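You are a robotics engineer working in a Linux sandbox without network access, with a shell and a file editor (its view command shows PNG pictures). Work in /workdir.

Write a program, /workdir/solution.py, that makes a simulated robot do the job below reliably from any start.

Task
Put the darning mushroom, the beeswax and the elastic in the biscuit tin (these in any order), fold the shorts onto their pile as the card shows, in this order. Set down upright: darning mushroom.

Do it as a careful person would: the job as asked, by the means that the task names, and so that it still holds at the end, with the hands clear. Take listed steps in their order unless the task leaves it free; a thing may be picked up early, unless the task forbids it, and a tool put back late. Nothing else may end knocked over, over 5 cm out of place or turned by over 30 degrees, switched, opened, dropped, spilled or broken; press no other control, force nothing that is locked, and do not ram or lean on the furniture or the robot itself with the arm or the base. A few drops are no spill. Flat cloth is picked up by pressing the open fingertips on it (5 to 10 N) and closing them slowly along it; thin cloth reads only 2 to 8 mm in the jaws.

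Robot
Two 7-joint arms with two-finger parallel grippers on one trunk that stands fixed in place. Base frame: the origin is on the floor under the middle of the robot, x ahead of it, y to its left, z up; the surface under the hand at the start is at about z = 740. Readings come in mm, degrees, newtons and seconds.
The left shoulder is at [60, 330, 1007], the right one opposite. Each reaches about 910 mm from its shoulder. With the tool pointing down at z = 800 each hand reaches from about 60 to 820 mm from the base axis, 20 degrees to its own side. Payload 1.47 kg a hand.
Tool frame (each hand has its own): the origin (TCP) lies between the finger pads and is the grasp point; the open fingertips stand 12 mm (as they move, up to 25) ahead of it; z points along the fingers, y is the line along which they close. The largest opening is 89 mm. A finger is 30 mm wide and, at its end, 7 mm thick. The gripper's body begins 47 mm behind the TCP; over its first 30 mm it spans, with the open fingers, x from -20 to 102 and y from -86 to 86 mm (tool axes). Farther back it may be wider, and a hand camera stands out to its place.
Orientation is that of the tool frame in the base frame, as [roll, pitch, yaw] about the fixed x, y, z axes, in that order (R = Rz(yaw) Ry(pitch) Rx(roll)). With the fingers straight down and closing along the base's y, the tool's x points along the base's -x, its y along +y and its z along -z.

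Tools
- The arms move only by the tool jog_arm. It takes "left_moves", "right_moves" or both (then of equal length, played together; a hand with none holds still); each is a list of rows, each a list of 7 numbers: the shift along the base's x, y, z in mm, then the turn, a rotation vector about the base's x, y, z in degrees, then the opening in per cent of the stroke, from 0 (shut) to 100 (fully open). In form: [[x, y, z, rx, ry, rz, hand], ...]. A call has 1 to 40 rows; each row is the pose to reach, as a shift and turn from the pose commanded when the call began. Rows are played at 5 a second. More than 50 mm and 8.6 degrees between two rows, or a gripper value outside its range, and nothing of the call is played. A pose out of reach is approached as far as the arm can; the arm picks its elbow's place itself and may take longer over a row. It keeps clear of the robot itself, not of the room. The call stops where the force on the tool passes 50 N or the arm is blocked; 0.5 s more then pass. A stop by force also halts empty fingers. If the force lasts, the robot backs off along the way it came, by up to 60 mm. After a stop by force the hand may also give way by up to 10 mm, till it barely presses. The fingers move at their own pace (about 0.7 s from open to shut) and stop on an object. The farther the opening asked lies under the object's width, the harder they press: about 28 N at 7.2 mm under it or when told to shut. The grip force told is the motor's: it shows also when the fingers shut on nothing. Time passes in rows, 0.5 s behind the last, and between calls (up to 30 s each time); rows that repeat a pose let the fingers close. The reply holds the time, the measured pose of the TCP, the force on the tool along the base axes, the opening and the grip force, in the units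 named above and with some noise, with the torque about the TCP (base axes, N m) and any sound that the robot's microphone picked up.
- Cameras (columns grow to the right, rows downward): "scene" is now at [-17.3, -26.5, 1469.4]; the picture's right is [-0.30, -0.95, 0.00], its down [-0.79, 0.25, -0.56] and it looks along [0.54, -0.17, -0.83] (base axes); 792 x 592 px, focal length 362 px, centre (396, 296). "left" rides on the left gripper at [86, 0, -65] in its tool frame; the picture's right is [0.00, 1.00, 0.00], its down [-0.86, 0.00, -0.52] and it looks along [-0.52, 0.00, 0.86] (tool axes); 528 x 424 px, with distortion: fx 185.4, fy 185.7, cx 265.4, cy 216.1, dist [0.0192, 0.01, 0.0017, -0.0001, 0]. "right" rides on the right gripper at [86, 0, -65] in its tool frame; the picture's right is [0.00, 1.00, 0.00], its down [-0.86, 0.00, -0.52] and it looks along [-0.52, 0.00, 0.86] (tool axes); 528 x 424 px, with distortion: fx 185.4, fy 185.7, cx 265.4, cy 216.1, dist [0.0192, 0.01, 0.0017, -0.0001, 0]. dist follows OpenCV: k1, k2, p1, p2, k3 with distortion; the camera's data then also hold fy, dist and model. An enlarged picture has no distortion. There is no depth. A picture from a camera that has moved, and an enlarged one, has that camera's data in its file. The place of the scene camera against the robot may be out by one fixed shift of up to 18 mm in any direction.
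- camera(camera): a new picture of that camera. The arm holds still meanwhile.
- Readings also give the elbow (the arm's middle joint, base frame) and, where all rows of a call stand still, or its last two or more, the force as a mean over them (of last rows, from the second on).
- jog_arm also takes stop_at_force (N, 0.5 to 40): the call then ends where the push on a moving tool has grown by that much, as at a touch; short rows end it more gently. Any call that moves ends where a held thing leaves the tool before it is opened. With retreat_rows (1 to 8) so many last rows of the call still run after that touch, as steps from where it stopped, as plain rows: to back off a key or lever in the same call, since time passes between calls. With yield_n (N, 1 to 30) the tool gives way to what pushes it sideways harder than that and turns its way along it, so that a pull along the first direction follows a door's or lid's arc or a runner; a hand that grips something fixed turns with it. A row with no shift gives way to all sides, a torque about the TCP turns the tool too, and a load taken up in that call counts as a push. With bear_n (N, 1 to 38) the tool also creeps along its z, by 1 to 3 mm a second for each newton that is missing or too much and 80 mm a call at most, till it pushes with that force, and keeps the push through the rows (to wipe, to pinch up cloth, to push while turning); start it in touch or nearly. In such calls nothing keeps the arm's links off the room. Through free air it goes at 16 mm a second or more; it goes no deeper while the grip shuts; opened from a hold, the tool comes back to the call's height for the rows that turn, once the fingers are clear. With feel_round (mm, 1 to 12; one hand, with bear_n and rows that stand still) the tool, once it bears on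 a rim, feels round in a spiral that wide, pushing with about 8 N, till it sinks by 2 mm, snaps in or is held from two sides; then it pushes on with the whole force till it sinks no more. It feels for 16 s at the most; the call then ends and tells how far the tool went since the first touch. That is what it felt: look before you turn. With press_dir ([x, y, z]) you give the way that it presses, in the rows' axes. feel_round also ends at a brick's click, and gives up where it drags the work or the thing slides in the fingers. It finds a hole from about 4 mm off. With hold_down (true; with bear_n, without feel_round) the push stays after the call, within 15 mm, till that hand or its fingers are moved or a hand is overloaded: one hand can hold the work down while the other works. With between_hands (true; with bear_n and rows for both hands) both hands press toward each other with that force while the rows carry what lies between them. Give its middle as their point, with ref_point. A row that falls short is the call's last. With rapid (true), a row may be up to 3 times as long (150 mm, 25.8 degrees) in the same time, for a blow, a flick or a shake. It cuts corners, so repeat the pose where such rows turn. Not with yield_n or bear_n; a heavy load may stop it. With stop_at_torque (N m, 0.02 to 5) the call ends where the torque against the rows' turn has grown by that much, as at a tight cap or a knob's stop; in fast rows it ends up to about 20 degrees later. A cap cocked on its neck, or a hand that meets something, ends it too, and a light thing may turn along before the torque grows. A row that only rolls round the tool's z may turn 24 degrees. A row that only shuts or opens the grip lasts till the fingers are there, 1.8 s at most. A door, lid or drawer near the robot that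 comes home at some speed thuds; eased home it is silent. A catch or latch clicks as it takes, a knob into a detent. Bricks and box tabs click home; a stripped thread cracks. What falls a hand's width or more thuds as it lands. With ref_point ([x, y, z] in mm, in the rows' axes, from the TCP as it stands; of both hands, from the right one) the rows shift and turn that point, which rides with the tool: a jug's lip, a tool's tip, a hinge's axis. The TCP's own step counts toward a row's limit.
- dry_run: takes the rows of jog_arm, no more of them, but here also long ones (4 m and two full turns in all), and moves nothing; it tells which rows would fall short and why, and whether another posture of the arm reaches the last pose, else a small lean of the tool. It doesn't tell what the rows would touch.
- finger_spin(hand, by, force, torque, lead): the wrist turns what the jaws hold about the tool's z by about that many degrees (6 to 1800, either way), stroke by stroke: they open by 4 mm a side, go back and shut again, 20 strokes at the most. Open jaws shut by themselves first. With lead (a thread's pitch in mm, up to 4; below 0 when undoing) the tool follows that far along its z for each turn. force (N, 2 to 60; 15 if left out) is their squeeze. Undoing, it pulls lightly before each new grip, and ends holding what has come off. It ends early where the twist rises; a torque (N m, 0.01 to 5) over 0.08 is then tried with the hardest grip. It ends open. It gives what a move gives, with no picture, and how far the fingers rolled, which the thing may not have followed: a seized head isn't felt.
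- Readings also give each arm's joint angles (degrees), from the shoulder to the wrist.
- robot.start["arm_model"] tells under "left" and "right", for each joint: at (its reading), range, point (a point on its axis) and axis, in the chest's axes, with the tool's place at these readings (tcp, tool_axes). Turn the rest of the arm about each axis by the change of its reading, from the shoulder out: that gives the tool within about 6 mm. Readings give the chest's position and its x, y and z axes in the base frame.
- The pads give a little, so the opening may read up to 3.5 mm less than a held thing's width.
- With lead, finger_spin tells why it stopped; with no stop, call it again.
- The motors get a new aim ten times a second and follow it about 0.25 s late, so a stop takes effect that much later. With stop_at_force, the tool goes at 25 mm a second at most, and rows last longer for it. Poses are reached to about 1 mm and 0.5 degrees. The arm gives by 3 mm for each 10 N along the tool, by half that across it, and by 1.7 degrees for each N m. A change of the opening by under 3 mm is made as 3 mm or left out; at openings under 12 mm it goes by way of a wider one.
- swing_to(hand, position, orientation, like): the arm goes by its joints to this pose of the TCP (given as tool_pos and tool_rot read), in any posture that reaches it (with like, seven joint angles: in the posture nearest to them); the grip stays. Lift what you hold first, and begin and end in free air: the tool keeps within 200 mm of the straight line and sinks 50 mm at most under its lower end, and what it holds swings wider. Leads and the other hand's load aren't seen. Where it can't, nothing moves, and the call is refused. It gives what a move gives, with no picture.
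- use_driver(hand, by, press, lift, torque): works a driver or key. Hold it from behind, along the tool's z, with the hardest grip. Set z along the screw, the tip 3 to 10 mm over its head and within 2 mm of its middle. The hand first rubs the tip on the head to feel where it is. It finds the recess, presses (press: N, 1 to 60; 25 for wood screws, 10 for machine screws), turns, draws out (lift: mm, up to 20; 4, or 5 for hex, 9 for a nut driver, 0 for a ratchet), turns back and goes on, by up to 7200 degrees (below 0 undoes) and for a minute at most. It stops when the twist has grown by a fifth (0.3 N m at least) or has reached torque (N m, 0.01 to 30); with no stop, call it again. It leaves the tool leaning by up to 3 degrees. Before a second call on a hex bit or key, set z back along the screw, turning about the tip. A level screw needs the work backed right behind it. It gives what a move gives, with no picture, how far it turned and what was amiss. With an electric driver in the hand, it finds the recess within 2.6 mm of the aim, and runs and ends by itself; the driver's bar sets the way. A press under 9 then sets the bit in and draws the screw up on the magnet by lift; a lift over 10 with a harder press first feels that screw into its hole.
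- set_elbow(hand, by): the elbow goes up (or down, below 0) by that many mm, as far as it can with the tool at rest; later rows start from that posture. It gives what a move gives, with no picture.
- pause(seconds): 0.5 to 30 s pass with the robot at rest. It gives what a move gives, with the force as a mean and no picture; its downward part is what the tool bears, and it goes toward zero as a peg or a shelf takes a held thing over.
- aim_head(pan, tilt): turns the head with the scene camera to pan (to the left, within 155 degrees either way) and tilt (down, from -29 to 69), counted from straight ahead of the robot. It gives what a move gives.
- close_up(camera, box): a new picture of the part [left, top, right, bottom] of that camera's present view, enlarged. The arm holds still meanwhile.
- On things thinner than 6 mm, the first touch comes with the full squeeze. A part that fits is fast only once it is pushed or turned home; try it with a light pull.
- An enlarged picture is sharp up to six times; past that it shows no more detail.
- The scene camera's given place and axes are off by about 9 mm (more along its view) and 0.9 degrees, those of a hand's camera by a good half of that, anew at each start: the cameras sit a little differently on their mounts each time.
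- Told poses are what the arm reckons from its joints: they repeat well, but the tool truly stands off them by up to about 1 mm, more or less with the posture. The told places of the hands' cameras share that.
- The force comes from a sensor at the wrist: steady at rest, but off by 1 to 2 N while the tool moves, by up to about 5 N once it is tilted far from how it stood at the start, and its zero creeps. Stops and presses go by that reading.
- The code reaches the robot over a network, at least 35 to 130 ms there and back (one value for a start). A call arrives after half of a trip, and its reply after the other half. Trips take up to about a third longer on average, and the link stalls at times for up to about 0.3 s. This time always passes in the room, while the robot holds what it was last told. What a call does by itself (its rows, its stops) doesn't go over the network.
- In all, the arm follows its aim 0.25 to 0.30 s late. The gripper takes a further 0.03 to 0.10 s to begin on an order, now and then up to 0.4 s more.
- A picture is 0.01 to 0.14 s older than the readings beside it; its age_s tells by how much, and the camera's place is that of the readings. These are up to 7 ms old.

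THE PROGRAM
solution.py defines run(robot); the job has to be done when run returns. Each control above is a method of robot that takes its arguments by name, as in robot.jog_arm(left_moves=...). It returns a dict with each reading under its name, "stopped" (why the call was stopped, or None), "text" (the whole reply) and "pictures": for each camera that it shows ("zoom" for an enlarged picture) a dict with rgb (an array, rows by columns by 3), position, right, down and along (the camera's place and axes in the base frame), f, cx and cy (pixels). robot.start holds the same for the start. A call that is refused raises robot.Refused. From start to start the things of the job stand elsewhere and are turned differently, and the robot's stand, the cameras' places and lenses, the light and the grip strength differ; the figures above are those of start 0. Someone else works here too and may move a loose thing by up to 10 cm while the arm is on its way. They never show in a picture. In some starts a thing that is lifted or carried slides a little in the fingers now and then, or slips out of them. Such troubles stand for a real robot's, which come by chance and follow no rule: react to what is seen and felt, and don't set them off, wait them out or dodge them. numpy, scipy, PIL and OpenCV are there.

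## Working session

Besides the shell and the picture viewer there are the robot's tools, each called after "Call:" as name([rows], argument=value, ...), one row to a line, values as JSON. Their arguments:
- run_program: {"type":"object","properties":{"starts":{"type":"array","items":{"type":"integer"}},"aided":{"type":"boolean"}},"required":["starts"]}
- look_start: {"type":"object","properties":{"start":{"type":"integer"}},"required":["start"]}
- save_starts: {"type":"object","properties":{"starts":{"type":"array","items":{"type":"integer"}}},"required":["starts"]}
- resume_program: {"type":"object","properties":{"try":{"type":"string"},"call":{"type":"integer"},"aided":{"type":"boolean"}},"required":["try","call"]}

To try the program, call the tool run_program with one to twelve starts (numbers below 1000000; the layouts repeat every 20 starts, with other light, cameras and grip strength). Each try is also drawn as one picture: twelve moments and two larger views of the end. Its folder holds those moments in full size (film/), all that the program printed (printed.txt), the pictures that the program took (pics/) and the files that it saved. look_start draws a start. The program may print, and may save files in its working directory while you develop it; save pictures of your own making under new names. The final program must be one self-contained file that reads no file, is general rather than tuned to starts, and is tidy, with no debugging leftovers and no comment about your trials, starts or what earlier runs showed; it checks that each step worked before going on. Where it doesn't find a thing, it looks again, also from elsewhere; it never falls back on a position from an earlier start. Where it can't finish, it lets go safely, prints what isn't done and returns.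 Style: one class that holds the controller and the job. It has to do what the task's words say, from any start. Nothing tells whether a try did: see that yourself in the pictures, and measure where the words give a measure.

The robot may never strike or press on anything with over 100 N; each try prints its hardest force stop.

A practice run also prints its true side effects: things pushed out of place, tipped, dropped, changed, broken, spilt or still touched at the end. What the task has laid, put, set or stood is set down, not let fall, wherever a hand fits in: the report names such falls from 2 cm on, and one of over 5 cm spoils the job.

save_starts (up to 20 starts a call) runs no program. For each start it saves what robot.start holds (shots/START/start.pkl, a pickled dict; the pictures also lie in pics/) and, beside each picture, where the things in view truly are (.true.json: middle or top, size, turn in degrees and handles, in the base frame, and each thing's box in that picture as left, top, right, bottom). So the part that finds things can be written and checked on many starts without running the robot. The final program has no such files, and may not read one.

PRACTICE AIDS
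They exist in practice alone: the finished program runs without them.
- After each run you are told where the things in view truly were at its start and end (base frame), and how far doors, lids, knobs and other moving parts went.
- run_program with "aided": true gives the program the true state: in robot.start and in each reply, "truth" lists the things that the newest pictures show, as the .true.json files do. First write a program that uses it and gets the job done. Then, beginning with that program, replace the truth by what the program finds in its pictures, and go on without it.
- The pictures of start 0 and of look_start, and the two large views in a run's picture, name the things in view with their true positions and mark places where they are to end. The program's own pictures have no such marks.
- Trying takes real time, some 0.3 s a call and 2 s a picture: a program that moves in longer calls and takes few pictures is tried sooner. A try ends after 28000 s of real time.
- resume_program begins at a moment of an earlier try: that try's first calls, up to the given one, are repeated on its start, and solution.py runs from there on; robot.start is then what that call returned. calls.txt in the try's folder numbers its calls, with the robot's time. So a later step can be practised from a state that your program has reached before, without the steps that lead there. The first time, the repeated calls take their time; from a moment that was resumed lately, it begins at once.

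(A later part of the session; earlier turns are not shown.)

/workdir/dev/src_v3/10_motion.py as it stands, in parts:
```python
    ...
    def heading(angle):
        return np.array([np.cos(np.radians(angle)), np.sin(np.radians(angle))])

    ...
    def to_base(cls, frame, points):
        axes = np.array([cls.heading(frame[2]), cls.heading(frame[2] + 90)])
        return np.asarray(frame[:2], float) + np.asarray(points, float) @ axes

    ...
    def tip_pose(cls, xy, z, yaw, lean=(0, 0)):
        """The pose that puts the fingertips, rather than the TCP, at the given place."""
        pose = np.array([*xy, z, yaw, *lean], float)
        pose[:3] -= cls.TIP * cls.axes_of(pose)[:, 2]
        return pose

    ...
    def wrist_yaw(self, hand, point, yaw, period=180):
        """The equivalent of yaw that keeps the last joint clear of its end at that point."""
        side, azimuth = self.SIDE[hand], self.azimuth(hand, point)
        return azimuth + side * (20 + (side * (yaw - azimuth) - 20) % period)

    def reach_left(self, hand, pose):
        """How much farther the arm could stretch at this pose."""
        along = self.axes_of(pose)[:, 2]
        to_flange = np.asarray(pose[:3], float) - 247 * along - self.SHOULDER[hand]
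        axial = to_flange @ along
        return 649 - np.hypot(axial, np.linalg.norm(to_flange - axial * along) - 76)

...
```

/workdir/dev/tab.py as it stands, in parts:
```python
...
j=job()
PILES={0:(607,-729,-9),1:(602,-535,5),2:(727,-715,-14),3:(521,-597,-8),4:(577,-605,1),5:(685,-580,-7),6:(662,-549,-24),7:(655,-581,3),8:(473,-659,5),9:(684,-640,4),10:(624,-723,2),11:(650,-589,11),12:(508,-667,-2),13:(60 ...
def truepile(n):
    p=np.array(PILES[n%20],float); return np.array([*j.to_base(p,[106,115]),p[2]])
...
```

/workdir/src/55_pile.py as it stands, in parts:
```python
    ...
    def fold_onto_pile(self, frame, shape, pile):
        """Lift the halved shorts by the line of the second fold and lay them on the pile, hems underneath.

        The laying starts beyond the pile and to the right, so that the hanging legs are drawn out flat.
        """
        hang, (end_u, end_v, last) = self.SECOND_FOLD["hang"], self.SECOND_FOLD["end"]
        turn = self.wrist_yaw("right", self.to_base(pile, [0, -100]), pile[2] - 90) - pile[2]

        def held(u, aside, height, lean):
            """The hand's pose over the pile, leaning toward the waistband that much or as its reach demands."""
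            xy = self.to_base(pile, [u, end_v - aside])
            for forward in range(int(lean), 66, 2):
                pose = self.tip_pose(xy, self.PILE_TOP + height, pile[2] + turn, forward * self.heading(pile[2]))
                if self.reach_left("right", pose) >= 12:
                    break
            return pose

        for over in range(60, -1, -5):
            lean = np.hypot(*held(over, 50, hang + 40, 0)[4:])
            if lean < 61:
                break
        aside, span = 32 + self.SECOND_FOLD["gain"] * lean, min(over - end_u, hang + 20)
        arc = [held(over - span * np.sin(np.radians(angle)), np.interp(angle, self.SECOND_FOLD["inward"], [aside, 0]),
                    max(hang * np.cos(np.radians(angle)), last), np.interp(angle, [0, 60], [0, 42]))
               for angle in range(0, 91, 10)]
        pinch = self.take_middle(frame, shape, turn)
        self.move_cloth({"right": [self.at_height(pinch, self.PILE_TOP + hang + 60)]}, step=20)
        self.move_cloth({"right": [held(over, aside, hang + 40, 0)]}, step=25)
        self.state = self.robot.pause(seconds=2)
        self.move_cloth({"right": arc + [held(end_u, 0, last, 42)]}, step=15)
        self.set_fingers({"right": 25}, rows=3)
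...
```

```bash
cd /workdir && cat src/10_motion.py src/40_stow.py src/50_fold.py
```

```text
    # ------------------------------------------------------------------ geometry

    @staticmethod
    def heading(angle):
        return np.array([np.cos(np.radians(angle)), np.sin(np.radians(angle))])

    @staticmethod
    def bearing(vector):
        return np.degrees(np.arctan2(vector[1], vector[0]))

    @classmethod
    def to_base(cls, frame, points):
        axes = np.array([cls.heading(frame[2]), cls.heading(frame[2] + 90)])
        return np.asarray(frame[:2], float) + np.asarray(points, float) @ axes

    @classmethod
    def to_frame(cls, frame, points):
        axes = np.array([cls.heading(frame[2]), cls.heading(frame[2] + 90)])
        return (np.asarray(points, float) - np.asarray(frame[:2], float)) @ axes.T

    @classmethod
    def axes_of(cls, pose):
        lean = Rotation.from_rotvec([pose[5], -pose[4], 0], degrees=True)
        return (lean * Rotation.from_euler("z", pose[3], degrees=True)).as_matrix() @ cls.DOWN

    @classmethod
    def tip_pose(cls, xy, z, yaw, lean=(0, 0)):
        """The pose that puts the fingertips, rather than the TCP, at the given place."""
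        pose = np.array([*xy, z, yaw, *lean], float)
        pose[:3] -= cls.TIP * cls.axes_of(pose)[:, 2]
        return pose

    @staticmethod
    def at_height(pose, z):
        return np.array([pose[0], pose[1], z, *pose[3:]], float)

    def azimuth(self, hand, point):
        return self.bearing(np.asarray(point[:2], float) - self.SHOULDER[hand][:2])

    def wrist_yaw(self, hand, point, yaw, period=180):
        """The equivalent of yaw that keeps the last joint clear of its end at that point."""
        side, azimuth = self.SIDE[hand], self.azimuth(hand, point)
        return azimuth + side * (20 + (side * (yaw - azimuth) - 20) % period)

    def reach_left(self, hand, pose):
        """How much farther the arm could stretch at this pose."""
        along = self.axes_of(pose)[:, 2]
        to_flange = np.asarray(pose[:3], float) - 247 * along - self.SHOULDER[hand]
        axial = to_flange @ along
        return 649 - np.hypot(axial, np.linalg.norm(to_flange - axial * along) - 76)

    def lean_to_reach(self, hand, pose, direction=None, spare=25):
        """The least lean toward direction (else away from the shoulder) that reaches the pose."""
        toward = self.heading(self.azimuth(hand, pose) if direction is None else direction)
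        for angle in range(0, 46, 3):
            if self.reach_left(hand, [*pose[:4], *(angle * toward)]) >= spare:
                break
        return angle * toward

    # ------------------------------------------------------------------ motion

    def tcp(self, hand):
        return np.array(self.state[hand + "_tool_pos"], float)

    def tool_axes(self, hand):
        return Rotation.from_euler("xyz", self.state[hand + "_tool_rot"], degrees=True).as_matrix()

    def opening(self, hand):
        return self.state[hand + "_opening"]

    def pose(self, hand):
        place, axes = self.tcp(hand), self.tool_axes(hand)
        along = axes[:, 2]
        lean = np.degrees(np.arccos(min(1.0, -along[2]))) * self.heading(self.bearing(along))
        yaw = self.bearing((self.axes_of([0, 0, 0, 0, *lean]) @ self.DOWN).T @ -axes[:, 0])
        near = self.azimuth(hand, place) + self.SIDE[hand] * (self.state[hand + "_joint angles"][6] + 180)
        return np.array([*place, near + (yaw - near + 180) % 360 - 180, *lean])

    def arrived(self, hand, pose):
        turn = Rotation.from_matrix(self.axes_of(pose) @ self.tool_axes(hand).T).magnitude()
        return np.linalg.norm(self.tcp(hand) - pose[:3]) < 14 and np.degrees(turn) < 5

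    def rows(self, hand, poses, grips):
        place, axes = self.tcp(hand), self.tool_axes(hand)
        return [[*(pose[:3] - place).tolist(),
                 *Rotation.from_matrix(self.axes_of(pose) @ axes.T).as_rotvec(degrees=True).tolist(),
                 float(grip)] for pose, grip in zip(poses, grips)]

    def move(self, ways, step=40, **options):
        """Lead the hands together through {hand: poses}. Tells whether all of them arrived."""
        ways = {hand: np.vstack([self.pose(hand), way]) for hand, way in ways.items()}
        legs = np.max([np.maximum(np.linalg.norm(np.diff(way[:, :3], axis=0), axis=1) / step,
                                  np.linalg.norm(np.diff(way[:, 3:], axis=0), axis=1) / 7.5)
                       for way in ways.values()], axis=0)
        knots = np.concatenate([[0], np.cumsum(np.maximum(1, np.ceil(legs)))])
        ticks = np.arange(1, knots[-1] + 1)
        paths = {hand: np.column_stack([np.interp(ticks, knots, column) for column in way.T])
                 for hand, way in ways.items()}
        first = 0
        while first < len(ticks):
            turns = np.max([np.linalg.norm(path[first:first + 40, 3:] - path[first, 3:], axis=1)
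                            for path in paths.values()], axis=0)
            last = first + int(np.argmax(np.append(turns > 150, True)))
            self.state = self.robot.jog_arm(
                **{hand + "_moves": self.rows(hand, path[first:last], [self.grip[hand]] * 40)
                   for hand, path in paths.items()}, **options)
            if (self.state["stopped"] or "out of reach" in self.state["text"]
                    or not all(self.arrived(hand, path[last - 1]) for hand, path in paths.items())):
                return False
            first = last
        return True

    def go(self, hand, *poses, step=40):
        """Move one hand through free air. A stop that isn't by force is only a pause."""
        if self.move({hand: poses}, step):
            return
        blocked = np.linalg.norm(self.state[hand + "_contact_force"]) > 15
        if blocked or not (self.state["stopped"] and self.move({hand: poses[-1:]}, step)):
            raise self.Failed(f"the {hand} hand did not get to {np.round(poses[-1][:3])}")

    def swing(self, hand, pose, elbow_out=False):
        """Go to a pose high over the table, with the elbow up (or out) and the wrist unwound."""
        side, azimuth = self.SIDE[hand], self.azimuth(hand, pose)
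        posture = [-side * azimuth, 10, 0, 110, 0, 60, side * (pose[3] - azimuth) - 180]
        if elbow_out:
            posture[:3] = posture[0] - 85, 40, 85 * side
        orientation = Rotation.from_matrix(self.axes_of(pose)).as_euler("xyz", degrees=True)
        try:
            self.state = self.robot.swing_to(hand=hand, position=[float(c) for c in pose[:3]],
                                             orientation=orientation.tolist(),
                                             like=[float(a) for a in posture])
        except self.robot.Refused:
            self.go(hand, np.array(pose, float))

    def rise(self, hand, z):
        pose = self.pose(hand)
        if pose[2] < z - 5:
            self.move({hand: [self.at_height(pose, z)]})
        if self.state["stopped"] and self.tcp(hand)[2] < z - 5:
            self.move({hand: [self.at_height(pose, z)]})

    def rest(self, hand):
        if not self.arrived(hand, np.array(self.REST[hand], float)):
            self.rise(hand, self.TABLE + 200)
            self.swing(hand, self.REST[hand])

    def set_fingers(self, widths, rows=1, **options):
        """Open or shut the hands {hand: width} where they stand, evenly over so many rows."""
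        moves = {}
        for hand, width in widths.items():
            target = float(np.clip(100 * width / self.STROKE, 0, 100))
            grips = np.linspace(self.grip[hand], target, rows + 1)[1:].tolist() + [target]
            moves[hand + "_moves"] = [[0.0] * 6 + [grip] for grip in grips]
            self.grip[hand] = target
        self.state = self.robot.jog_arm(**moves, **options)

    def touch_down(self, hand, z, force=3, step=5):
        """Lower the hand toward the height z until it touches. Tells whether it did."""
        self.move({hand: [self.at_height(self.pose(hand), z)]}, step, stop_at_force=force)
        return bool(self.state["stopped"])


    # ------------------------------------------------------------------ filling the tin

    def box_distance(self, frame, half, points):
        """The signed distances of points from a rounded box."""
        beyond = abs(self.to_frame(frame, points)) - half[:2]
        return np.linalg.norm(np.maximum(beyond, 0), axis=1) + np.minimum(beyond.max(axis=1), 0) - half[2]

    def room(self, name, points):
        """How far the points keep from the tin's wall and from the things other than the named one."""
        gaps = [abs(self.box_distance(self.places["tin"], (*(self.TIN / 2 - 11), 8), points)) - 3]
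        gaps += [self.box_distance(self.places[other], thing["half"], points)
                 for other, thing in self.THINGS.items() if other != name and other in self.places]
        return np.min(gaps)

    def finger_points(self, xy, yaw, opening):
        return self.to_base([*xy, yaw], [(u, side * (opening / 2 + v)) for u in (-15, 0, 15)
                                         for v in (0, 6, 12) for side in (1, -1)])

    def hand_pose(self, xy, z, yaw):
        """The left hand's pose with its fingertips at that place, leaning only as its reach demands."""
        yaw = self.wrist_yaw("left", xy, yaw)
        return self.tip_pose(xy, z, yaw, self.lean_to_reach("left", self.tip_pose(xy, self.TABLE + 75, yaw), spare=8))

    def plan_grasp(self, name, shorts):
        """The pose, the thing's width and the opening that leave the fingers most room."""
        thing, frame = self.THINGS[name], self.places[name]
        easiest = self.azimuth("left", frame) + 70
        if name == "beeswax":
            ways = [(frame[2], 28, 0), (frame[2] + 90, 40, 3)]
        else:
            ways = [(easiest + turn, thing["width"], abs(turn) / 60) for turn in range(-90, 90, 10)]

        def merit(option):
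            yaw, width, cost, slack = option
            points = self.finger_points(frame[:2], yaw, width + slack)
            cloth = min(-cv2.pointPolygonTest(shorts, point.tolist(), True) for point in points)
            return min(self.room(name, points), max(cloth, -4) + 4, 12) - cost + slack / 5

        yaw, width, _, slack = max(((*way, slack) for way in ways for slack in (24, 16, 10)), key=merit)
        floor = self.TIN_FLOOR if self.in_tin(frame) else self.TABLE
        return self.hand_pose(frame[:2], floor + thing["tips"], yaw), width, width + slack

    def hover(self, name, shorts):
        """Bring the open hand over the thing. Gives the plan of the grasp."""
        grasp, width, opening = self.plan_grasp(name, shorts)
        self.grip["left"] = 100 * opening / self.STROKE
        self.rise("left", self.HOVER)
        self.go("left", self.at_height(grasp, self.HOVER))
        return grasp, width, opening

    def pick(self, name, shorts):
        """Grasp the thing, if it still stands where it was seen. Gives its width in the jaws, else None."""
        before = self.places[name][:2]
        self.hover(name, shorts)
        if name not in self.note(self.look("left", before, 150)) or np.linalg.norm(self.places[name][:2] - before) > 12:
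            return None
        grasp, width, opening = self.hover(name, shorts)
        if not self.touch_down("left", grasp[2], force=4):
            self.set_fingers({"left": 0}, rows=3)
            if width - 6 < self.opening("left") < width + 4:
                return width
            self.set_fingers({"left": opening})
        self.rise("left", self.HOVER)
        return None

    def plan_place(self, name, width, wanted):
        """The hand's pose for setting the thing down in the tin, with room round it."""
        thing, tin = self.THINGS[name], self.places["tin"]
        rim = [np.sign(self.heading(angle)) * thing["half"][:2] + thing["half"][2] * self.heading(angle)
               for angle in range(5, 360, 15)]

        def merit(option):
            xy, yaw = self.to_base(tin, option[:2]), tin[2] + option[2]
            body = self.to_base([*xy, yaw + 90 * (width != thing["width"])], rim)
            room = self.room(name, np.vstack([body, xy, self.finger_points(xy, yaw, width + 10)]))
            stretch = min(0, self.reach_left("left", self.tip_pose(xy, self.TABLE + 75, 0)) - 8)
            return min(room, wanted) - np.linalg.norm(np.subtract(option[:2], thing["home"])) / 30 + stretch / 8

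        options = ((u, v, turn) for u in range(-48, 49, 4) for v in range(-36, 37, 4) for turn in (0, 90))
        u, v, turn = max(options, key=merit)
        return self.hand_pose(self.to_base(tin, (u, v)), self.TIN_FLOOR + thing["tips"], tin[2] + turn)

    def holds(self, width):
        return self.opening("left") > width - 8

    def carry(self, name, goal, width):
        """Carry the thing just over the tin's rim, round the mushroom, to above the goal."""
        z = self.TABLE + self.TIN_HEIGHT + 12 + self.THINGS[name]["tips"] + self.TIP
        start, goal = self.at_height(self.pose("left"), z), self.at_height(goal, z)
        way = [start, goal]
        if name != "darning mushroom" and "darning mushroom" in self.places:
            stretch = np.array([*start[:2], self.bearing(goal - start)])
            u, v = self.to_frame(stretch, self.places["darning mushroom"][:2])
            if 0 < u < np.linalg.norm(goal[:2] - start[:2]) and abs(v) < 70:
                aside = self.to_base(stretch, [u, v - np.copysign(90, v)])
                way.insert(1, np.array([*aside, *((start + goal)[2:] / 2)]))
        for pose in way:
            if self.holds(width):
                self.go("left", pose, step=20)

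    def place(self, name, width):
        """Take the held thing to the tin and set it down on its floor. It may slip out on the way."""
        for room in (10, 14, 18):
            goal = self.plan_place(name, width, room)
            self.carry(name, goal, width)
            if self.holds(width) and self.follow_tin():
                goal = self.plan_place(name, width, room)
                self.carry(name, goal, width)
            if self.holds(width) and not self.touch_down("left", goal[2] + 14):
                self.touch_down("left", goal[2] - 14, force=2.5, step=1.5)
            if not self.holds(width) or self.tcp("left")[2] < goal[2] + 15:
                break
        if self.holds(width):
            self.set_fingers({"left": width + 12}, rows=2)
        self.rise("left", self.HOVER)
        self.grip["left"] = 100

    def tin_past_hand(self, camera):
        """The misfit and frame of the tin, from the pieces of it that show past the hand."""
        xy = self.places["tin"][:2]
        view = self.look(camera, xy, 230)
        heights = (self.TABLE + 1, self.TABLE + self.TIN_HEIGHT - 1)
        pieces = [outlines for outlines in self.patches(view, self.tin_colour(view), heights, 40, 1e5)
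                  if np.linalg.norm(outlines[1] - xy, axis=1).max() < 240]
        return self.block([np.vstack(level) for level in zip(*pieces)], self.TIN) if pieces else (np.inf, None)

    def follow_tin(self):
        """Tell whether the tin has been moved. If so, take down its new place and those of the things in it."""
        tin = self.places["tin"]
        misfit, frame = self.tin_past_hand("left")
        if misfit > 0.13:
            misfit, frame = self.tin_past_hand("scene")
        if misfit > 0.13:
            return False
        frame[2] = tin[2] + (frame[2] - tin[2] + 90) % 180 - 90
        if np.linalg.norm(frame - tin) < 12:
            return False
        for name in self.THINGS:
            if name in self.places and self.in_tin(self.places[name]):
                inside = self.to_frame(tin, self.places[name][:2])
                self.places[name] = np.array([*self.to_base(frame, inside), self.places[name][2] + frame[2] - tin[2]])
        self.places["tin"] = frame
        return True

    def stow(self, name, shorts):
        """Put a thing in the tin, and see that it stands there."""
        if name in self.in_view and self.in_tin(self.places[name]):
            return
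        for _ in range(7):
            self.locate(name)
            if self.in_tin(self.places[name]):
                return
            width = self.pick(name, shorts)
            if width:
                self.place(name, width)
                self.places[name] = self.pose("left")[[0, 1, 3]]
        raise self.Failed(f"the {name} did not get into the tin")

    # ------------------------------------------------------------------ leg on leg

    def pinch(self, poses, width, force, least):
        """Press the open fingertips {hand: pose} on the cloth and close them slowly along it.

        Tells whether each hand then holds at least that thickness; if not, they let go again.
        """
        for hand in poses:
            self.grip[hand] = 100 * width / self.STROKE
        if not self.move({hand: [self.at_height(pose, pose[2] + above) for above in (70, 22)]
                          for hand, pose in poses.items()}):
            raise self.Failed("the hands did not get over the cloth")
        if all(self.touch_down(hand, pose[2] - 15) for hand, pose in poses.items()):
            self.set_fingers(dict.fromkeys(poses, 0), rows=8, bear_n=force, press_dir=[0, 0, -1])
            self.set_fingers(dict.fromkeys(poses, 0))
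            if all(self.opening(hand) >= least for hand in poses):
                return True
            self.set_fingers(dict.fromkeys(poses, width), rows=6)
        for hand in poses:
            self.rise(hand, self.TABLE + 110)
        return False

    def lies_as_seen(self, hand, outline):
        """Tell from a hand's camera that no cloth has come out over this outline."""
        outside = np.ones(self.MAP_SIZE[::-1], np.uint8)
        cv2.fillPoly(outside, [(outline - self.MAP_ORIGIN).astype(np.int32)], 0)
        away = cv2.distanceTransform(outside, cv2.DIST_L2, 5)
        red = self.redness(self.top_view(self.look(hand, self.centroid(outline), 300), self.TABLE + 8)) > 0.5
        return np.count_nonzero(red & (away > 12) & (away < 40) & self.disc(self.tcp(hand)[:2], 300)) < 1200

    def fit_outline(self, view, shape, guess, shift, turn):
        """The frame near guess that lays the right half of the spread shorts' shape on the cloth's edge."""
        tangents = np.roll(shape, -5, axis=0) - np.roll(shape, 5, axis=0)
        normals = tangents[:, ::-1] * [1, -1] / np.linalg.norm(tangents, axis=1, keepdims=True)
        normals *= np.sign(cv2.contourArea(shape.astype(np.float32), True))
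        points, normals = (values[shape[:, 1] < -30][::6] for values in (shape, normals))

        def score(frame, image, gap):
            inside, outside = (self.to_base(frame, points + side * gap * normals) - self.MAP_ORIGIN for side in (-1, 1))
            return np.mean(np.maximum(0, map_coordinates(image, inside.T[::-1], order=1)
                                      - map_coordinates(image, outside.T[::-1], order=1)))

        field = self.redness(self.top_view(view, self.TABLE + 5))
        coarse, fine = (cv2.GaussianBlur(field, (0, 0), sigma) for sigma in (3.5, 2))
        steps = np.arange(-shift, shift + 1, 5)
        best = max((guess + (dx, dy, angle) for dx in steps for dy in steps for angle in range(-turn, turn + 1, 2)),
                   key=lambda frame: score(frame, coarse, 6))
        fit = minimize(lambda frame: -score(frame, fine, 2.5), best, method="Nelder-Mead",
                       options={"initial_simplex": best + np.vstack([np.zeros(3), np.diag([3, 3, 1])]), "xatol": 0.1})
        return fit.x if score(fit.x, field, 5) > 0.2 else guess

    @staticmethod
    def length(shape):
        """The shorts' length from the hems to the waistband's middle."""
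        return shape[abs(shape[:, 1]) < 40, 0].max()

    def left_corners(self, shape):
        """For each hand, the place (u, v) on the shorts' left edge that it takes."""
        places = {"left": 30, "right": self.length(shape) - 22}
        return {hand: (u, abs(shape[abs(shape[:, 0] - u) < 4, 1]).max()) for hand, u in places.items()}

    def take_left_edge(self):
        """Pinch the spread shorts at both left corners. Gives their frame and shape."""
        for deeper in (0, 4, 8):
            outline = self.find_shorts()[1]
            frame, shape = self.garment_frame(outline)
            pinches = {}
            for hand, (u, v) in self.left_corners(shape).items():
                xy = self.to_base(frame, [u, v - self.FIRST_FOLD[hand]["inset"] - deeper])
                lean = self.lean_to_reach(hand, self.tip_pose(xy, self.TABLE + 73, frame[2]), frame[2], spare=45)
                pinches[hand] = self.tip_pose(xy, self.TABLE + 3, frame[2], lean)
                above = self.at_height(pinches[hand], self.TABLE + 170)
                above[0] -= 40 * (hand == "right")
                self.swing(hand, above, elbow_out=hand == "left")
            if self.lies_as_seen("left", outline) and self.pinch(pinches, 45, force=7, least=1.2):
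                return frame, shape
        raise self.Failed("the shorts' left corners could not be taken")

    def working_place(self, frame, length):
        """Where to draw the shorts, so that both arms reach over their right half; short of the tin."""
        waist = self.to_base(frame, [length, 0])
        waist += [np.clip(760 - waist[0], -85, -25), np.clip(-60 - waist[1], 30, 230)]
        goal = np.array([*(waist - length * self.heading(-14)), -14])
        if "tin" in self.places:
            corners = self.to_base(self.places["tin"], self.TIN / 2 * [[1, 1], [1, -1], [-1, 1], [-1, -1]])
            goal[:2] = self.to_base(goal, [0, min(0, self.to_frame(goal, corners)[:, 1].min() - 15)])
        return goal

    def fold_leg_on_leg(self):
        """Lift the left edge, draw the shorts along by it and lay it over. Gives their frame and spread shape."""
        frame, shape = self.take_left_edge()
        corners, length, yaw = self.left_corners(shape), self.length(shape), frame[2]

        def held(hand, axis, angle, v, height):
            """The hand's pose with its fingertips at v and height, the left half turned by angle."""
            xy = self.to_base(axis, [corners[hand][0], v])
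            sideways = np.interp(angle, [0, 90, 130, 180], self.FIRST_FOLD[hand]["lean"]) * self.heading(axis[2] + 90)
            for forward in range(0, 46, 3):
                pose = self.tip_pose(xy, self.TABLE + 4 + height, yaw, sideways + forward * self.heading(axis[2]))
                if self.reach_left(hand, pose) >= 25:
                    break
            return pose

        def rising(hand, axis, angle):
            radius = corners[hand][1] - 14
            return held(hand, axis, angle, *(self.heading(angle) * (radius, radius + self.FIRST_FOLD[hand]["rise"])))

        def falling(hand, axis, angle):
            arc = self.FIRST_FOLD[hand]
            v, height = self.heading(angle) * (corners[hand][1] - np.add(arc["slack"], (arc["hinge"], 0)))
            return held(hand, axis, angle, v - arc["hinge"], max(height, arc["end"]))

        goal = self.working_place(frame, length)
        start = np.array([*self.to_base(frame, [0, 15]), frame[2]])
        stages = ((15, 0.15), (30, 0.4), (45, 0.7), (58, 0.95), (72, 1), (90, 1))
        self.move_cloth({hand: [rising(hand, start + part * (goal - start), angle) for angle, part in stages]
                         for hand in corners}, step=25)
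        view = self.look("scene", self.to_base(goal, [length / 2, -110]), 280)
        frame = self.fit_outline(view, shape, goal + [0, -25, 6], 55, 12)
        self.move_cloth({hand: [rising(hand, frame, 86)] + [falling(hand, frame, angle) for angle in range(90, 181, 15)]
                         for hand in corners}, step=20)
        self.set_fingers(dict.fromkeys(corners, 30), rows=3)
        outward = np.append(45 * self.heading(frame[2] - 90), np.zeros(4))
        freed = {hand: self.pose(hand) + [0, 0, self.FIRST_FOLD[hand]["clear"], 0, 0, 0] for hand in corners}
        self.move({hand: [pose, pose + outward] for hand, pose in freed.items()}, step=20)
        for hand in ("right", "left"):
            self.rise(hand, self.TABLE + 110)
        self.go("left", self.pose("left") + [0, 150, 100, 0, 0, 0])
        self.rest("left")
        return frame, shape

    def move_cloth(self, ways, step):
        """Lead the hands that hold the shorts through {hand: poses}, and check that they still do."""
        arrived = self.move(ways, step)
        if any(self.opening(hand) < 0.8 for hand in ways):
            raise self.Failed("the shorts slipped out of the fingers")
        if not arrived:
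            raise self.Failed("the hands were stopped on their way with the shorts")
```

```bash
cd /workdir && cat > dev/lay2.py <<'EOF'
exec(open('/workdir/dev/tab.py').read().split("if __name__")[0])
for n in range(20):
    pile=truepile(n); hang=165; end_v=-91
    turn=j.wrist_yaw('right',j.to_base(pile,[0,-100]),pile[2]-90)-pile[2]
    def held(u,aside,height,lean):
        xy=j.to_base(pile,[u,end_v-aside])
        for forward in range(int(lean),66,2):
            pose=j.tip_pose(xy,768+height,pile[2]+turn,forward*j.heading(pile[2]))
            if j.reach_left('right',pose)>=12: break
        return pose
    for over in range(60,-1,-5):
        lean=np.hypot(*held(over,50,hang+40,0)[4:])
        if lean<61: break
    aside=32+0.7*lean
    p=held(over,aside,hang+40,0)
    print(n,PILES[n],'over',over,'lean',round(lean),'aside',round(aside),'lean there',round(np.hypot(*p[4:])),'reach',round(j.reach_left('right',p)))
EOF
python3 dev/lay2.py; ls runs | tail -30
```

```text
0 (607, -729, -9) over 60 lean 40 aside 60 lean there 42 reach 17
1 (602, -535, 5) over 60 lean 16 aside 43 lean there 16 reach 17
2 (727, -715, -14) over 20 lean 60 aside 74 lean there 64 reach 13
3 (521, -597, -8) over 60 lean 6 aside 36 lean there 6 reach 16
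4 (577, -605, 1) over 60 lean 18 aside 45 lean there 18 reach 21
5 (685, -580, -7) over 60 lean 38 aside 59 lean there 38 reach 13
6 (662, -549, -24) over 60 lean 28 aside 52 lean there 28 reach 15
7 (655, -581, 3) over 60 lean 32 aside 54 lean there 32 reach 16
8 (473, -659, 5) over 60 lean 2 aside 33 lean there 0 reach 16
9 (684, -640, 4) over 60 lean 46 aside 64 lean there 50 reach 16
10 (624, -723, 2) over 60 lean 44 aside 63 lean there 48 reach 17
11 (650, -589, 11) over 60 lean 32 aside 54 lean there 32 reach 16
12 (508, -667, -2) over 60 lean 12 aside 40 lean there 10 reach 15
13 (606, -533, -24) over 60 lean 16 aside 43 lean there 16 reach 15
14 (548, -638, -2) over 60 lean 16 aside 43 lean there 14 reach 12
15 (567, -531, 22) over 60 lean 6 aside 36 lean there 4 reach 15
16 (640, -630, 18) over 60 lean 34 aside 56 lean there 36 reach 18
17 (491, -645, 29) over 60 lean 0 aside 32 lean there 0 reach 48
18 (581, -676, 10) over 60 lean 26 aside 50 lean there 26 reach 15
19 (614, -535, 25) over 60 lean 16 aside 43 lean there 16 reach 17
077_start82
078_start102
078_start122
078_start142
078_start2
078_start22
078_start42
078_start62
078_start82
079_start13
080_start102
080_start122
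080_start142
080_start2
080_start22
080_start42
080_start62
080_start82
081_start0
081_start10
081_start16
081_start20
081_start26
081_start29
081_start30
081_start36
081_start49
081_start50
081_start6
081_start9
```

```bash
cd /workdir && python3 - <<'EOF'
p='src/55_pile.py'; s=open(p).read()
s=s.replace('''32 + self.SECOND_FOLD["gain"] * lean, min''','''32 + lean * (over + 10) / 100, min''')
s=s.replace('''np.interp(angle, self.SECOND_FOLD["inward"], [aside, 0]),''','''np.interp(angle, [5, 55], [aside, 0]),''')
s=s.replace('''        The laying starts beyond the pile and to the right, so that the hanging legs are drawn out flat.
''','''        The laying starts beyond the pile (over) and to the right (aside), so that the hanging legs are
        drawn out flat. The more the hand must lean there, the farther to the right it starts.
''')
open(p,'w').write(s)
EOF
cat src/[0-9]*.py > solution.py && python3 -m py_compile solution.py && cp solution.py dev/final_082.py && cp -r src dev/src_v4 && awk 'length>120' solution.py; grep -n "open(\|pickle\|truth" solution.py; diff dev/final_073.py solution.py; md5sum solution.py
```

```text
899c899,900
<         The laying starts beyond the pile and to the right, so that the hanging legs are drawn out flat.
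---
>         The laying starts beyond the pile (over) and to the right (aside), so that the hanging legs are
>         drawn out flat. The more the hand must lean there, the farther to the right it starts.
907c908
<             for forward in range(int(lean), 50, 2):
---
>             for forward in range(int(lean), 66, 2):
909c910
<                 if self.reach_left("right", pose) >= 15:
---
>                 if self.reach_left("right", pose) >= 12:
914,915c915,916
<             lean = np.hypot(*held(over, 45, hang + 45, 0)[4:])
<             if lean < 42:
---
>             lean = np.hypot(*held(over, 50, hang + 40, 0)[4:])
>             if lean < 61:
917,918c918,919
<         aside, span = 20 + over * (0.2 + lean / 150), min(over - end_u, hang + 20)
<         arc = [held(over - span * np.sin(np.radians(angle)), aside * (1 - angle / 90),
---
>         aside, span = 32 + lean * (over + 10) / 100, min(over - end_u, hang + 20)
>         arc = [held(over - span * np.sin(np.radians(angle)), np.interp(angle, [5, 55], [aside, 0]),
923c924
<         self.move_cloth({"right": [held(over, aside, hang + 45, 0)]}, step=25)
---
>         self.move_cloth({"right": [held(over, aside, hang + 40, 0)]}, step=25)
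84ab40a03eec4924ee12aa10e4da7613  solution.py
```

Call:
run_program(starts=[440,442,445,446,447,449,450,451,456,458,441,443])

```text
start 440: the program ran to its end; ended at 267 s after 151 calls; force stops 0; side effects: none; picture: runs/082_start440/film.png
truly, at the start (base frame, mm): darning mushroom middle [369.0, 120.0, 768.0], turned 37.0 degrees; biscuit tin top [595.0, 55.0, 744.0], turned -90.0 degrees; beeswax middle [430.0, -31.0, 750.0], turned 159.0 degrees; elastic middle [362.0, 13.0, 753.0], turned 163.0 degrees; red shorts middle [559.0, -330.0, 743.0], its own corners (two of the hem, then the upper outer ends) [[378.0, -90.0, 748.0], [378.0, -570.0, 748.0], [742.0, -478.0, 748.0], [741.0, -186.0, 752.0]], the middle of its top edge [742.0, -330.0, 742.0], 100% lying open; biscuit tin middle [595.0, 55.0, 757.0], turned -90.0 degrees
truly, at the end (base frame, mm): darning mushroom middle [617.0, 32.0, 772.0], turned 1.0 degrees; biscuit tin top [595.0, 55.0, 744.0], turned -90.0 degrees; beeswax middle [628.0, 88.0, 754.0], turned -90.0 degrees; elastic middle [555.0, 67.0, 756.0], turned 139.0 degrees; red shorts middle [597.0, -709.0, 782.0], its own corners (two of the hem, then the upper outer ends) [[637.0, -793.0, 772.0], [645.0, -832.0, 786.0], [699.0, -770.0, 776.0], [696.0, -767.0, 791.0]], the middle of its top edge [726.0, -631.0, 781.0], 30% lying open; folded red shorts middle [607.0, -729.0, 763.0], turned -99.0 degrees; folded red shorts middle [593.0, -729.0, 747.0], turned -101.0 degrees
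Done: the things are in the tin and the shorts lie folded on their pile.

start 442: the program ran to its end; ended at 276 s after 150 calls; force stops 0; side effects: none; picture: runs/082_start442/film.png
truly, at the start (base frame, mm): darning mushroom middle [488.0, 239.0, 768.0], turned 158.0 degrees; biscuit tin top [695.0, 105.0, 744.0], turned -90.0 degrees; beeswax middle [434.0, -74.0, 750.0], turned -160.0 degrees; elastic middle [474.0, 158.0, 753.0], turned 10.0 degrees; red shorts middle [659.0, -280.0, 743.0], its own corners (two of the hem, then the upper outer ends) [[478.0, -40.0, 748.0], [478.0, -520.0, 748.0], [842.0, -428.0, 748.0], [841.0, -136.0, 752.0]], the middle of its top edge [842.0, -280.0, 742.0], 100% lying open; biscuit tin middle [695.0, 105.0, 757.0], turned -90.0 degrees
truly, at the end (base frame, mm): darning mushroom middle [676.0, 123.0, 772.0], turned -81.0 degrees; biscuit tin top [695.0, 105.0, 744.0], turned -90.0 degrees; beeswax middle [663.0, 72.0, 754.0], turned -91.0 degrees; elastic middle [733.0, 96.0, 756.0], turned 138.0 degrees; red shorts middle [722.0, -692.0, 782.0], its own corners (two of the hem, then the upper outer ends) [[759.0, -753.0, 772.0], [764.0, -811.0, 772.0], [822.0, -764.0, 776.0], [811.0, -761.0, 798.0]], the middle of its top edge [857.0, -634.0, 787.0], 30% lying open
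Done: the things are in the tin and the shorts lie folded on their pile.

start 445: the program ran to its end; ended at 279 s after 150 calls; force stops 0; side effects: none; picture: runs/082_start445/film.png
truly, at the start (base frame, mm): darning mushroom middle [507.0, 342.0, 768.0], turned -57.0 degrees; biscuit tin top [695.0, 205.0, 744.0], turned -90.0 degrees; beeswax middle [524.0, 81.0, 750.0], turned 165.0 degrees; elastic middle [502.0, 194.0, 753.0], turned 90.0 degrees; red shorts middle [659.0, -180.0, 743.0], its own corners (two of the hem, then the upper outer ends) [[478.0, 60.0, 747.0], [478.0, -420.0, 748.0], [842.0, -328.0, 748.0], [841.0, -36.0, 751.0]], the middle of its top edge [842.0, -180.0, 742.0], 100% lying open; biscuit tin middle [695.0, 205.0, 757.0], turned -90.0 degrees
truly, at the end (base frame, mm): darning mushroom middle [715.0, 180.0, 772.0], turned 52.0 degrees; biscuit tin top [695.0, 205.0, 744.0], turned -90.0 degrees; beeswax middle [717.0, 238.0, 754.0], turned 180.0 degrees; elastic middle [650.0, 217.0, 756.0], turned -143.0 degrees; red shorts middle [677.0, -564.0, 783.0], its own corners (two of the hem, then the upper outer ends) [[705.0, -631.0, 772.0], [725.0, -691.0, 769.0], [780.0, -629.0, 776.0], [776.0, -601.0, 802.0]], the middle of its top edge [801.0, -484.0, 776.0], 30% lying open; folded red shorts middle [684.0, -580.0, 763.0], turned -97.0 degrees; folded red shorts middle [669.0, -583.0, 747.0], turned -99.0 degrees
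Done: the things are in the tin and the shorts lie folded on their pile.

start 446: the program ran to its end; ended at 289 s after 157 calls; force stops 0; side effects: none; picture: runs/082_start446/film.png
truly, at the start (base frame, mm): darning mushroom middle [517.0, 390.0, 768.0], turned -48.0 degrees; biscuit tin top [645.0, 255.0, 744.0], turned -90.0 degrees; beeswax middle [467.0, 310.0, 750.0], turned 94.0 degrees; elastic middle [464.0, 183.0, 753.0], turned -50.0 degrees; red shorts middle [609.0, -130.0, 743.0], its own corners (two of the hem, then the upper outer ends) [[428.0, 110.0, 748.0], [428.0, -370.0, 748.0], [792.0, -278.0, 748.0], [791.0, 14.0, 752.0]], the middle of its top edge [792.0, -130.0, 742.0], 100% lying open; biscuit tin middle [645.0, 255.0, 757.0], turned -90.0 degrees
truly, at the end (base frame, mm): darning mushroom middle [620.0, 282.0, 772.0], turned 54.0 degrees; biscuit tin top [645.0, 255.0, 744.0], turned -90.0 degrees; beeswax middle [613.0, 225.0, 754.0], turned 90.0 degrees; elastic middle [682.0, 242.0, 756.0], turned 68.0 degrees; red shorts middle [659.0, -525.0, 782.0], its own corners (two of the hem, then the upper outer ends) [[645.0, -634.0, 772.0], [665.0, -660.0, 777.0], [745.0, -615.0, 774.0], [738.0, -600.0, 802.0]], the middle of its top edge [804.0, -486.0, 783.0], 30% lying open; folded red shorts middle [662.0, -549.0, 763.0], turned -114.0 degrees; folded red shorts middle [655.0, -536.0, 747.0], turned -117.0 degrees
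Done: the things are in the tin and the shorts lie folded on their pile.

start 447: the program ran to its end; ended at 276 s after 151 calls; force stops 0; side effects: none; picture: runs/082_start447/film.png
truly, at the start (base frame, mm): darning mushroom middle [559.0, 373.0, 768.0], turned -109.0 degrees; biscuit tin top [695.0, 205.0, 744.0], turned -90.0 degrees; beeswax middle [507.0, 201.0, 750.0], turned 89.0 degrees; elastic middle [544.0, 119.0, 753.0], turned -4.0 degrees; red shorts middle [659.0, -180.0, 743.0], its own corners (two of the hem, then the upper outer ends) [[478.0, 60.0, 748.0], [478.0, -420.0, 748.0], [842.0, -328.0, 748.0], [841.0, -36.0, 752.0]], the middle of its top edge [842.0, -180.0, 742.0], 100% lying open; biscuit tin middle [695.0, 205.0, 757.0], turned -90.0 degrees
truly, at the end (base frame, mm): darning mushroom middle [667.0, 233.0, 772.0], turned -3.0 degrees; biscuit tin top [695.0, 205.0, 744.0], turned -90.0 degrees; beeswax middle [663.0, 175.0, 754.0], turned 90.0 degrees; elastic middle [731.0, 192.0, 756.0], turned 130.0 degrees; red shorts middle [643.0, -566.0, 782.0], its own corners (two of the hem, then the upper outer ends) [[666.0, -637.0, 774.0], [715.0, -681.0, 769.0], [759.0, -609.0, 777.0], [749.0, -574.0, 797.0]], the middle of its top edge [747.0, -463.0, 773.0], 30% lying open; folded red shorts middle [655.0, -581.0, 763.0], turned -87.0 degrees; folded red shorts middle [641.0, -595.0, 747.0], turned -90.0 degrees
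Done: the things are in the tin and the shorts lie folded on their pile.

start 449: the program ran to its end; ended at 265 s after 151 calls; force stops 0; side effects: none; picture: runs/082_start449/film.png
truly, at the start (base frame, mm): darning mushroom middle [548.0, 212.0, 768.0], turned 148.0 degrees; biscuit tin top [695.0, 155.0, 744.0], turned -90.0 degrees; beeswax middle [496.0, 59.0, 750.0], turned -169.0 degrees; elastic middle [500.0, 123.0, 753.0], turned -38.0 degrees; red shorts middle [659.0, -230.0, 743.0], its own corners (two of the hem, then the upper outer ends) [[478.0, 10.0, 748.0], [478.0, -470.0, 748.0], [842.0, -378.0, 748.0], [841.0, -86.0, 752.0]], the middle of its top edge [842.0, -230.0, 742.0], 100% lying open; biscuit tin middle [695.0, 155.0, 757.0], turned -90.0 degrees
truly, at the end (base frame, mm): darning mushroom middle [670.0, 177.0, 772.0], turned -89.0 degrees; biscuit tin top [695.0, 155.0, 744.0], turned -90.0 degrees; beeswax middle [671.0, 123.0, 754.0], turned 180.0 degrees; elastic middle [735.0, 141.0, 756.0], turned 99.0 degrees; red shorts middle [674.0, -625.0, 782.0], its own corners (two of the hem, then the upper outer ends) [[725.0, -699.0, 772.0], [749.0, -743.0, 767.0], [787.0, -666.0, 776.0], [780.0, -643.0, 801.0]], the middle of its top edge [778.0, -520.0, 775.0], 31% lying open; folded red shorts middle [684.0, -640.0, 763.0], turned -86.0 degrees
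Done: the things are in the tin and the shorts lie folded on their pile.

start 450: the program ran to its end; ended at 277 s after 152 calls; force stops 0; side effects: none; picture: runs/082_start450/film.png
truly, at the start (base frame, mm): darning mushroom middle [455.0, 72.0, 768.0], turned 166.0 degrees; biscuit tin top [645.0, 55.0, 744.0], turned -90.0 degrees; beeswax middle [415.0, 178.0, 750.0], turned -81.0 degrees; elastic middle [482.0, -42.0, 753.0], turned -82.0 degrees; red shorts middle [609.0, -330.0, 743.0], its own corners (two of the hem, then the upper outer ends) [[428.0, -90.0, 748.0], [428.0, -570.0, 748.0], [792.0, -478.0, 748.0], [791.0, -186.0, 752.0]], the middle of its top edge [792.0, -330.0, 742.0], 100% lying open; biscuit tin middle [645.0, 55.0, 757.0], turned -90.0 degrees
truly, at the end (base frame, mm): darning mushroom middle [623.0, 80.0, 772.0], turned 129.0 degrees; biscuit tin top [645.0, 55.0, 744.0], turned -90.0 degrees; beeswax middle [613.0, 23.0, 754.0], turned -90.0 degrees; elastic middle [690.0, 50.0, 756.0], turned -119.0 degrees; red shorts middle [612.0, -706.0, 782.0], its own corners (two of the hem, then the upper outer ends) [[620.0, -802.0, 772.0], [679.0, -820.0, 772.0], [720.0, -753.0, 775.0], [722.0, -751.0, 787.0]], the middle of its top edge [732.0, -615.0, 780.0], 30% lying open; folded red shorts middle [624.0, -723.0, 763.0], turned -88.0 degrees; folded red shorts middle [610.0, -737.0, 747.0], turned -91.0 degrees
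Done: the things are in the tin and the shorts lie folded on their pile.

start 451: the program ran to its end; ended at 276 s after 153 calls; force stops 0; side effects: none; picture: runs/082_start451/film.png
truly, at the start (base frame, mm): darning mushroom middle [469.0, 200.0, 768.0], turned -100.0 degrees; biscuit tin top [645.0, 205.0, 744.0], turned -90.0 degrees; beeswax middle [440.0, 110.0, 750.0], turned -64.0 degrees; elastic middle [427.0, 289.0, 753.0], turned 96.0 degrees; red shorts middle [609.0, -180.0, 743.0], its own corners (two of the hem, then the upper outer ends) [[428.0, 60.0, 748.0], [428.0, -420.0, 748.0], [792.0, -328.0, 748.0], [791.0, -36.0, 752.0]], the middle of its top edge [792.0, -180.0, 742.0], 100% lying open; biscuit tin middle [645.0, 205.0, 757.0], turned -90.0 degrees
truly, at the end (base frame, mm): darning mushroom middle [652.0, 179.0, 772.0], turned 28.0 degrees; biscuit tin top [645.0, 205.0, 744.0], turned -90.0 degrees; beeswax middle [677.0, 236.0, 754.0], turned -89.0 degrees; elastic middle [607.0, 217.0, 756.0], turned -148.0 degrees; red shorts middle [638.0, -573.0, 783.0], its own corners (two of the hem, then the upper outer ends) [[670.0, -658.0, 772.0], [715.0, -684.0, 772.0], [758.0, -603.0, 774.0], [747.0, -593.0, 802.0]], the middle of its top edge [737.0, -461.0, 781.0], 29% lying open; folded red shorts middle [649.0, -589.0, 763.0], turned -79.0 degrees; folded red shorts middle [639.0, -598.0, 747.0], turned -82.0 degrees
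Done: the things are in the tin and the shorts lie folded on their pile.

start 456: the program ran to its end; ended at 279 s after 158 calls; force stops 0; side effects: none; picture: runs/082_start456/film.png
truly, at the start (base frame, mm): darning mushroom middle [483.0, 184.0, 768.0], turned 49.0 degrees; biscuit tin top [645.0, 155.0, 744.0], turned -90.0 degrees; beeswax middle [524.0, 303.0, 750.0], turned -92.0 degrees; elastic middle [397.0, 1.0, 753.0], turned -173.0 degrees; red shorts middle [609.0, -230.0, 743.0], its own corners (two of the hem, then the upper outer ends) [[428.0, 10.0, 748.0], [428.0, -470.0, 748.0], [792.0, -378.0, 748.0], [791.0, -86.0, 752.0]], the middle of its top edge [792.0, -230.0, 742.0], 100% lying open; biscuit tin middle [645.0, 155.0, 757.0], turned -90.0 degrees
truly, at the end (base frame, mm): darning mushroom middle [614.0, 183.0, 772.0], turned 177.0 degrees; biscuit tin top [645.0, 155.0, 744.0], turned -90.0 degrees; beeswax middle [609.0, 125.0, 754.0], turned -91.0 degrees; elastic middle [679.0, 140.0, 756.0], turned -8.0 degrees; red shorts middle [627.0, -614.0, 783.0], its own corners (two of the hem, then the upper outer ends) [[680.0, -688.0, 772.0], [727.0, -711.0, 771.0], [748.0, -624.0, 774.0], [736.0, -621.0, 800.0]], the middle of its top edge [703.0, -488.0, 780.0], 29% lying open; folded red shorts middle [640.0, -630.0, 763.0], turned -72.0 degrees; folded red shorts middle [624.0, -636.0, 747.0], turned -74.0 degrees
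Done: the things are in the tin and the shorts lie folded on their pile.

start 458: the program ran to its end; ended at 284 s after 151 calls; force stops 0; side effects: none; picture: runs/082_start458/film.png
truly, at the start (base frame, mm): darning mushroom middle [530.0, 160.0, 768.0], turned 20.0 degrees; biscuit tin top [695.0, 105.0, 744.0], turned -90.0 degrees; beeswax middle [531.0, 12.0, 750.0], turned 127.0 degrees; elastic middle [450.0, 3.0, 753.0], turned -93.0 degrees; red shorts middle [659.0, -280.0, 743.0], its own corners (two of the hem, then the upper outer ends) [[478.0, -40.0, 748.0], [478.0, -520.0, 748.0], [842.0, -428.0, 748.0], [841.0, -136.0, 752.0]], the middle of its top edge [842.0, -280.0, 742.0], 100% lying open; biscuit tin middle [695.0, 105.0, 757.0], turned -90.0 degrees; folded red shorts middle [581.0, -676.0, 763.0], turned -80.0 degrees
truly, at the end (base frame, mm): darning mushroom middle [672.0, 129.0, 772.0], turned 150.0 degrees; biscuit tin top [695.0, 105.0, 744.0], turned -90.0 degrees; beeswax middle [664.0, 71.0, 754.0], turned 90.0 degrees; elastic middle [732.0, 92.0, 756.0], turned 57.0 degrees; red shorts middle [571.0, -659.0, 781.0], its own corners (two of the hem, then the upper outer ends) [[601.0, -734.0, 772.0], [650.0, -767.0, 774.0], [691.0, -686.0, 773.0], [682.0, -680.0, 795.0]], the middle of its top edge [669.0, -544.0, 782.0], 30% lying open; folded red shorts middle [581.0, -676.0, 763.0], turned -80.0 degrees; folded red shorts middle [570.0, -686.0, 747.0], turned -82.0 degrees
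Done: the things are in the tin and the shorts lie folded on their pile.

start 441: the program ran to its end; ended at 266 s after 151 calls; force stops 0; side effects: none; picture: runs/082_start441/film.png
truly, at the start (base frame, mm): darning mushroom middle [408.0, 166.0, 768.0], turned 1.0 degrees; biscuit tin top [529.0, 319.0, 744.0], turned 142.0 degrees; beeswax middle [580.0, 140.0, 750.0], turned 11.0 degrees; elastic middle [369.0, 298.0, 753.0], turned -14.0 degrees; red shorts middle [559.0, -130.0, 743.0], its own corners (two of the hem, then the upper outer ends) [[378.0, 110.0, 748.0], [378.0, -370.0, 748.0], [742.0, -278.0, 748.0], [741.0, 14.0, 752.0]], the middle of its top edge [742.0, -130.0, 742.0], 100% lying open; biscuit tin middle [529.0, 319.0, 757.0], turned 142.0 degrees
truly, at the end (base frame, mm): darning mushroom middle [566.0, 326.0, 772.0], turned 9.0 degrees; biscuit tin top [529.0, 319.0, 744.0], turned 142.0 degrees; beeswax middle [525.0, 367.0, 754.0], turned 142.0 degrees; elastic middle [498.0, 294.0, 756.0], turned -26.0 degrees; red shorts middle [590.0, -518.0, 781.0], its own corners (two of the hem, then the upper outer ends) [[643.0, -623.0, 772.0], [661.0, -631.0, 775.0], [708.0, -554.0, 774.0], [700.0, -545.0, 795.0]], the middle of its top edge [696.0, -410.0, 781.0], 30% lying open; biscuit tin middle [529.0, 319.0, 757.0], turned 142.0 degrees; folded red shorts middle [602.0, -535.0, 763.0], turned -85.0 degrees; folded red shorts middle [589.0, -548.0, 747.0], turned -88.0 degrees
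Done: the things are in the tin and the shorts lie folded on their pile.

start 443: the program ran to its end; ended at 264 s after 151 calls; force stops 0; side effects: none; picture: runs/082_start443/film.png
truly, at the start (base frame, mm): darning mushroom middle [308.0, 150.0, 768.0], turned 117.0 degrees; biscuit tin top [476.0, 252.0, 744.0], turned -118.0 degrees; beeswax middle [521.0, 90.0, 750.0], turned -172.0 degrees; elastic middle [309.0, 258.0, 753.0], turned 146.0 degrees; red shorts middle [509.0, -180.0, 743.0], its own corners (two of the hem, then the upper outer ends) [[328.0, 60.0, 748.0], [328.0, -420.0, 748.0], [692.0, -328.0, 748.0], [691.0, -36.0, 752.0]], the middle of its top edge [692.0, -180.0, 742.0], 100% lying open; biscuit tin middle [476.0, 252.0, 757.0], turned -118.0 degrees
truly, at the end (base frame, mm): darning mushroom middle [465.0, 288.0, 772.0], turned -125.0 degrees; biscuit tin top [476.0, 252.0, 744.0], turned -118.0 degrees; beeswax middle [433.0, 239.0, 754.0], turned -118.0 degrees; elastic middle [507.0, 222.0, 756.0], turned -115.0 degrees; red shorts middle [513.0, -573.0, 781.0], its own corners (two of the hem, then the upper outer ends) [[525.0, -681.0, 772.0], [566.0, -699.0, 774.0], [616.0, -628.0, 774.0], [614.0, -634.0, 783.0]], the middle of its top edge [639.0, -497.0, 784.0], 30% lying open; folded red shorts middle [521.0, -597.0, 763.0], turned -98.0 degrees; folded red shorts middle [507.0, -598.0, 747.0], turned -100.0 degrees; biscuit tin middle [476.0, 252.0, 757.0], turned -118.0 degrees
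Done: the things are in the tin and the shorts lie folded on their pile.
```

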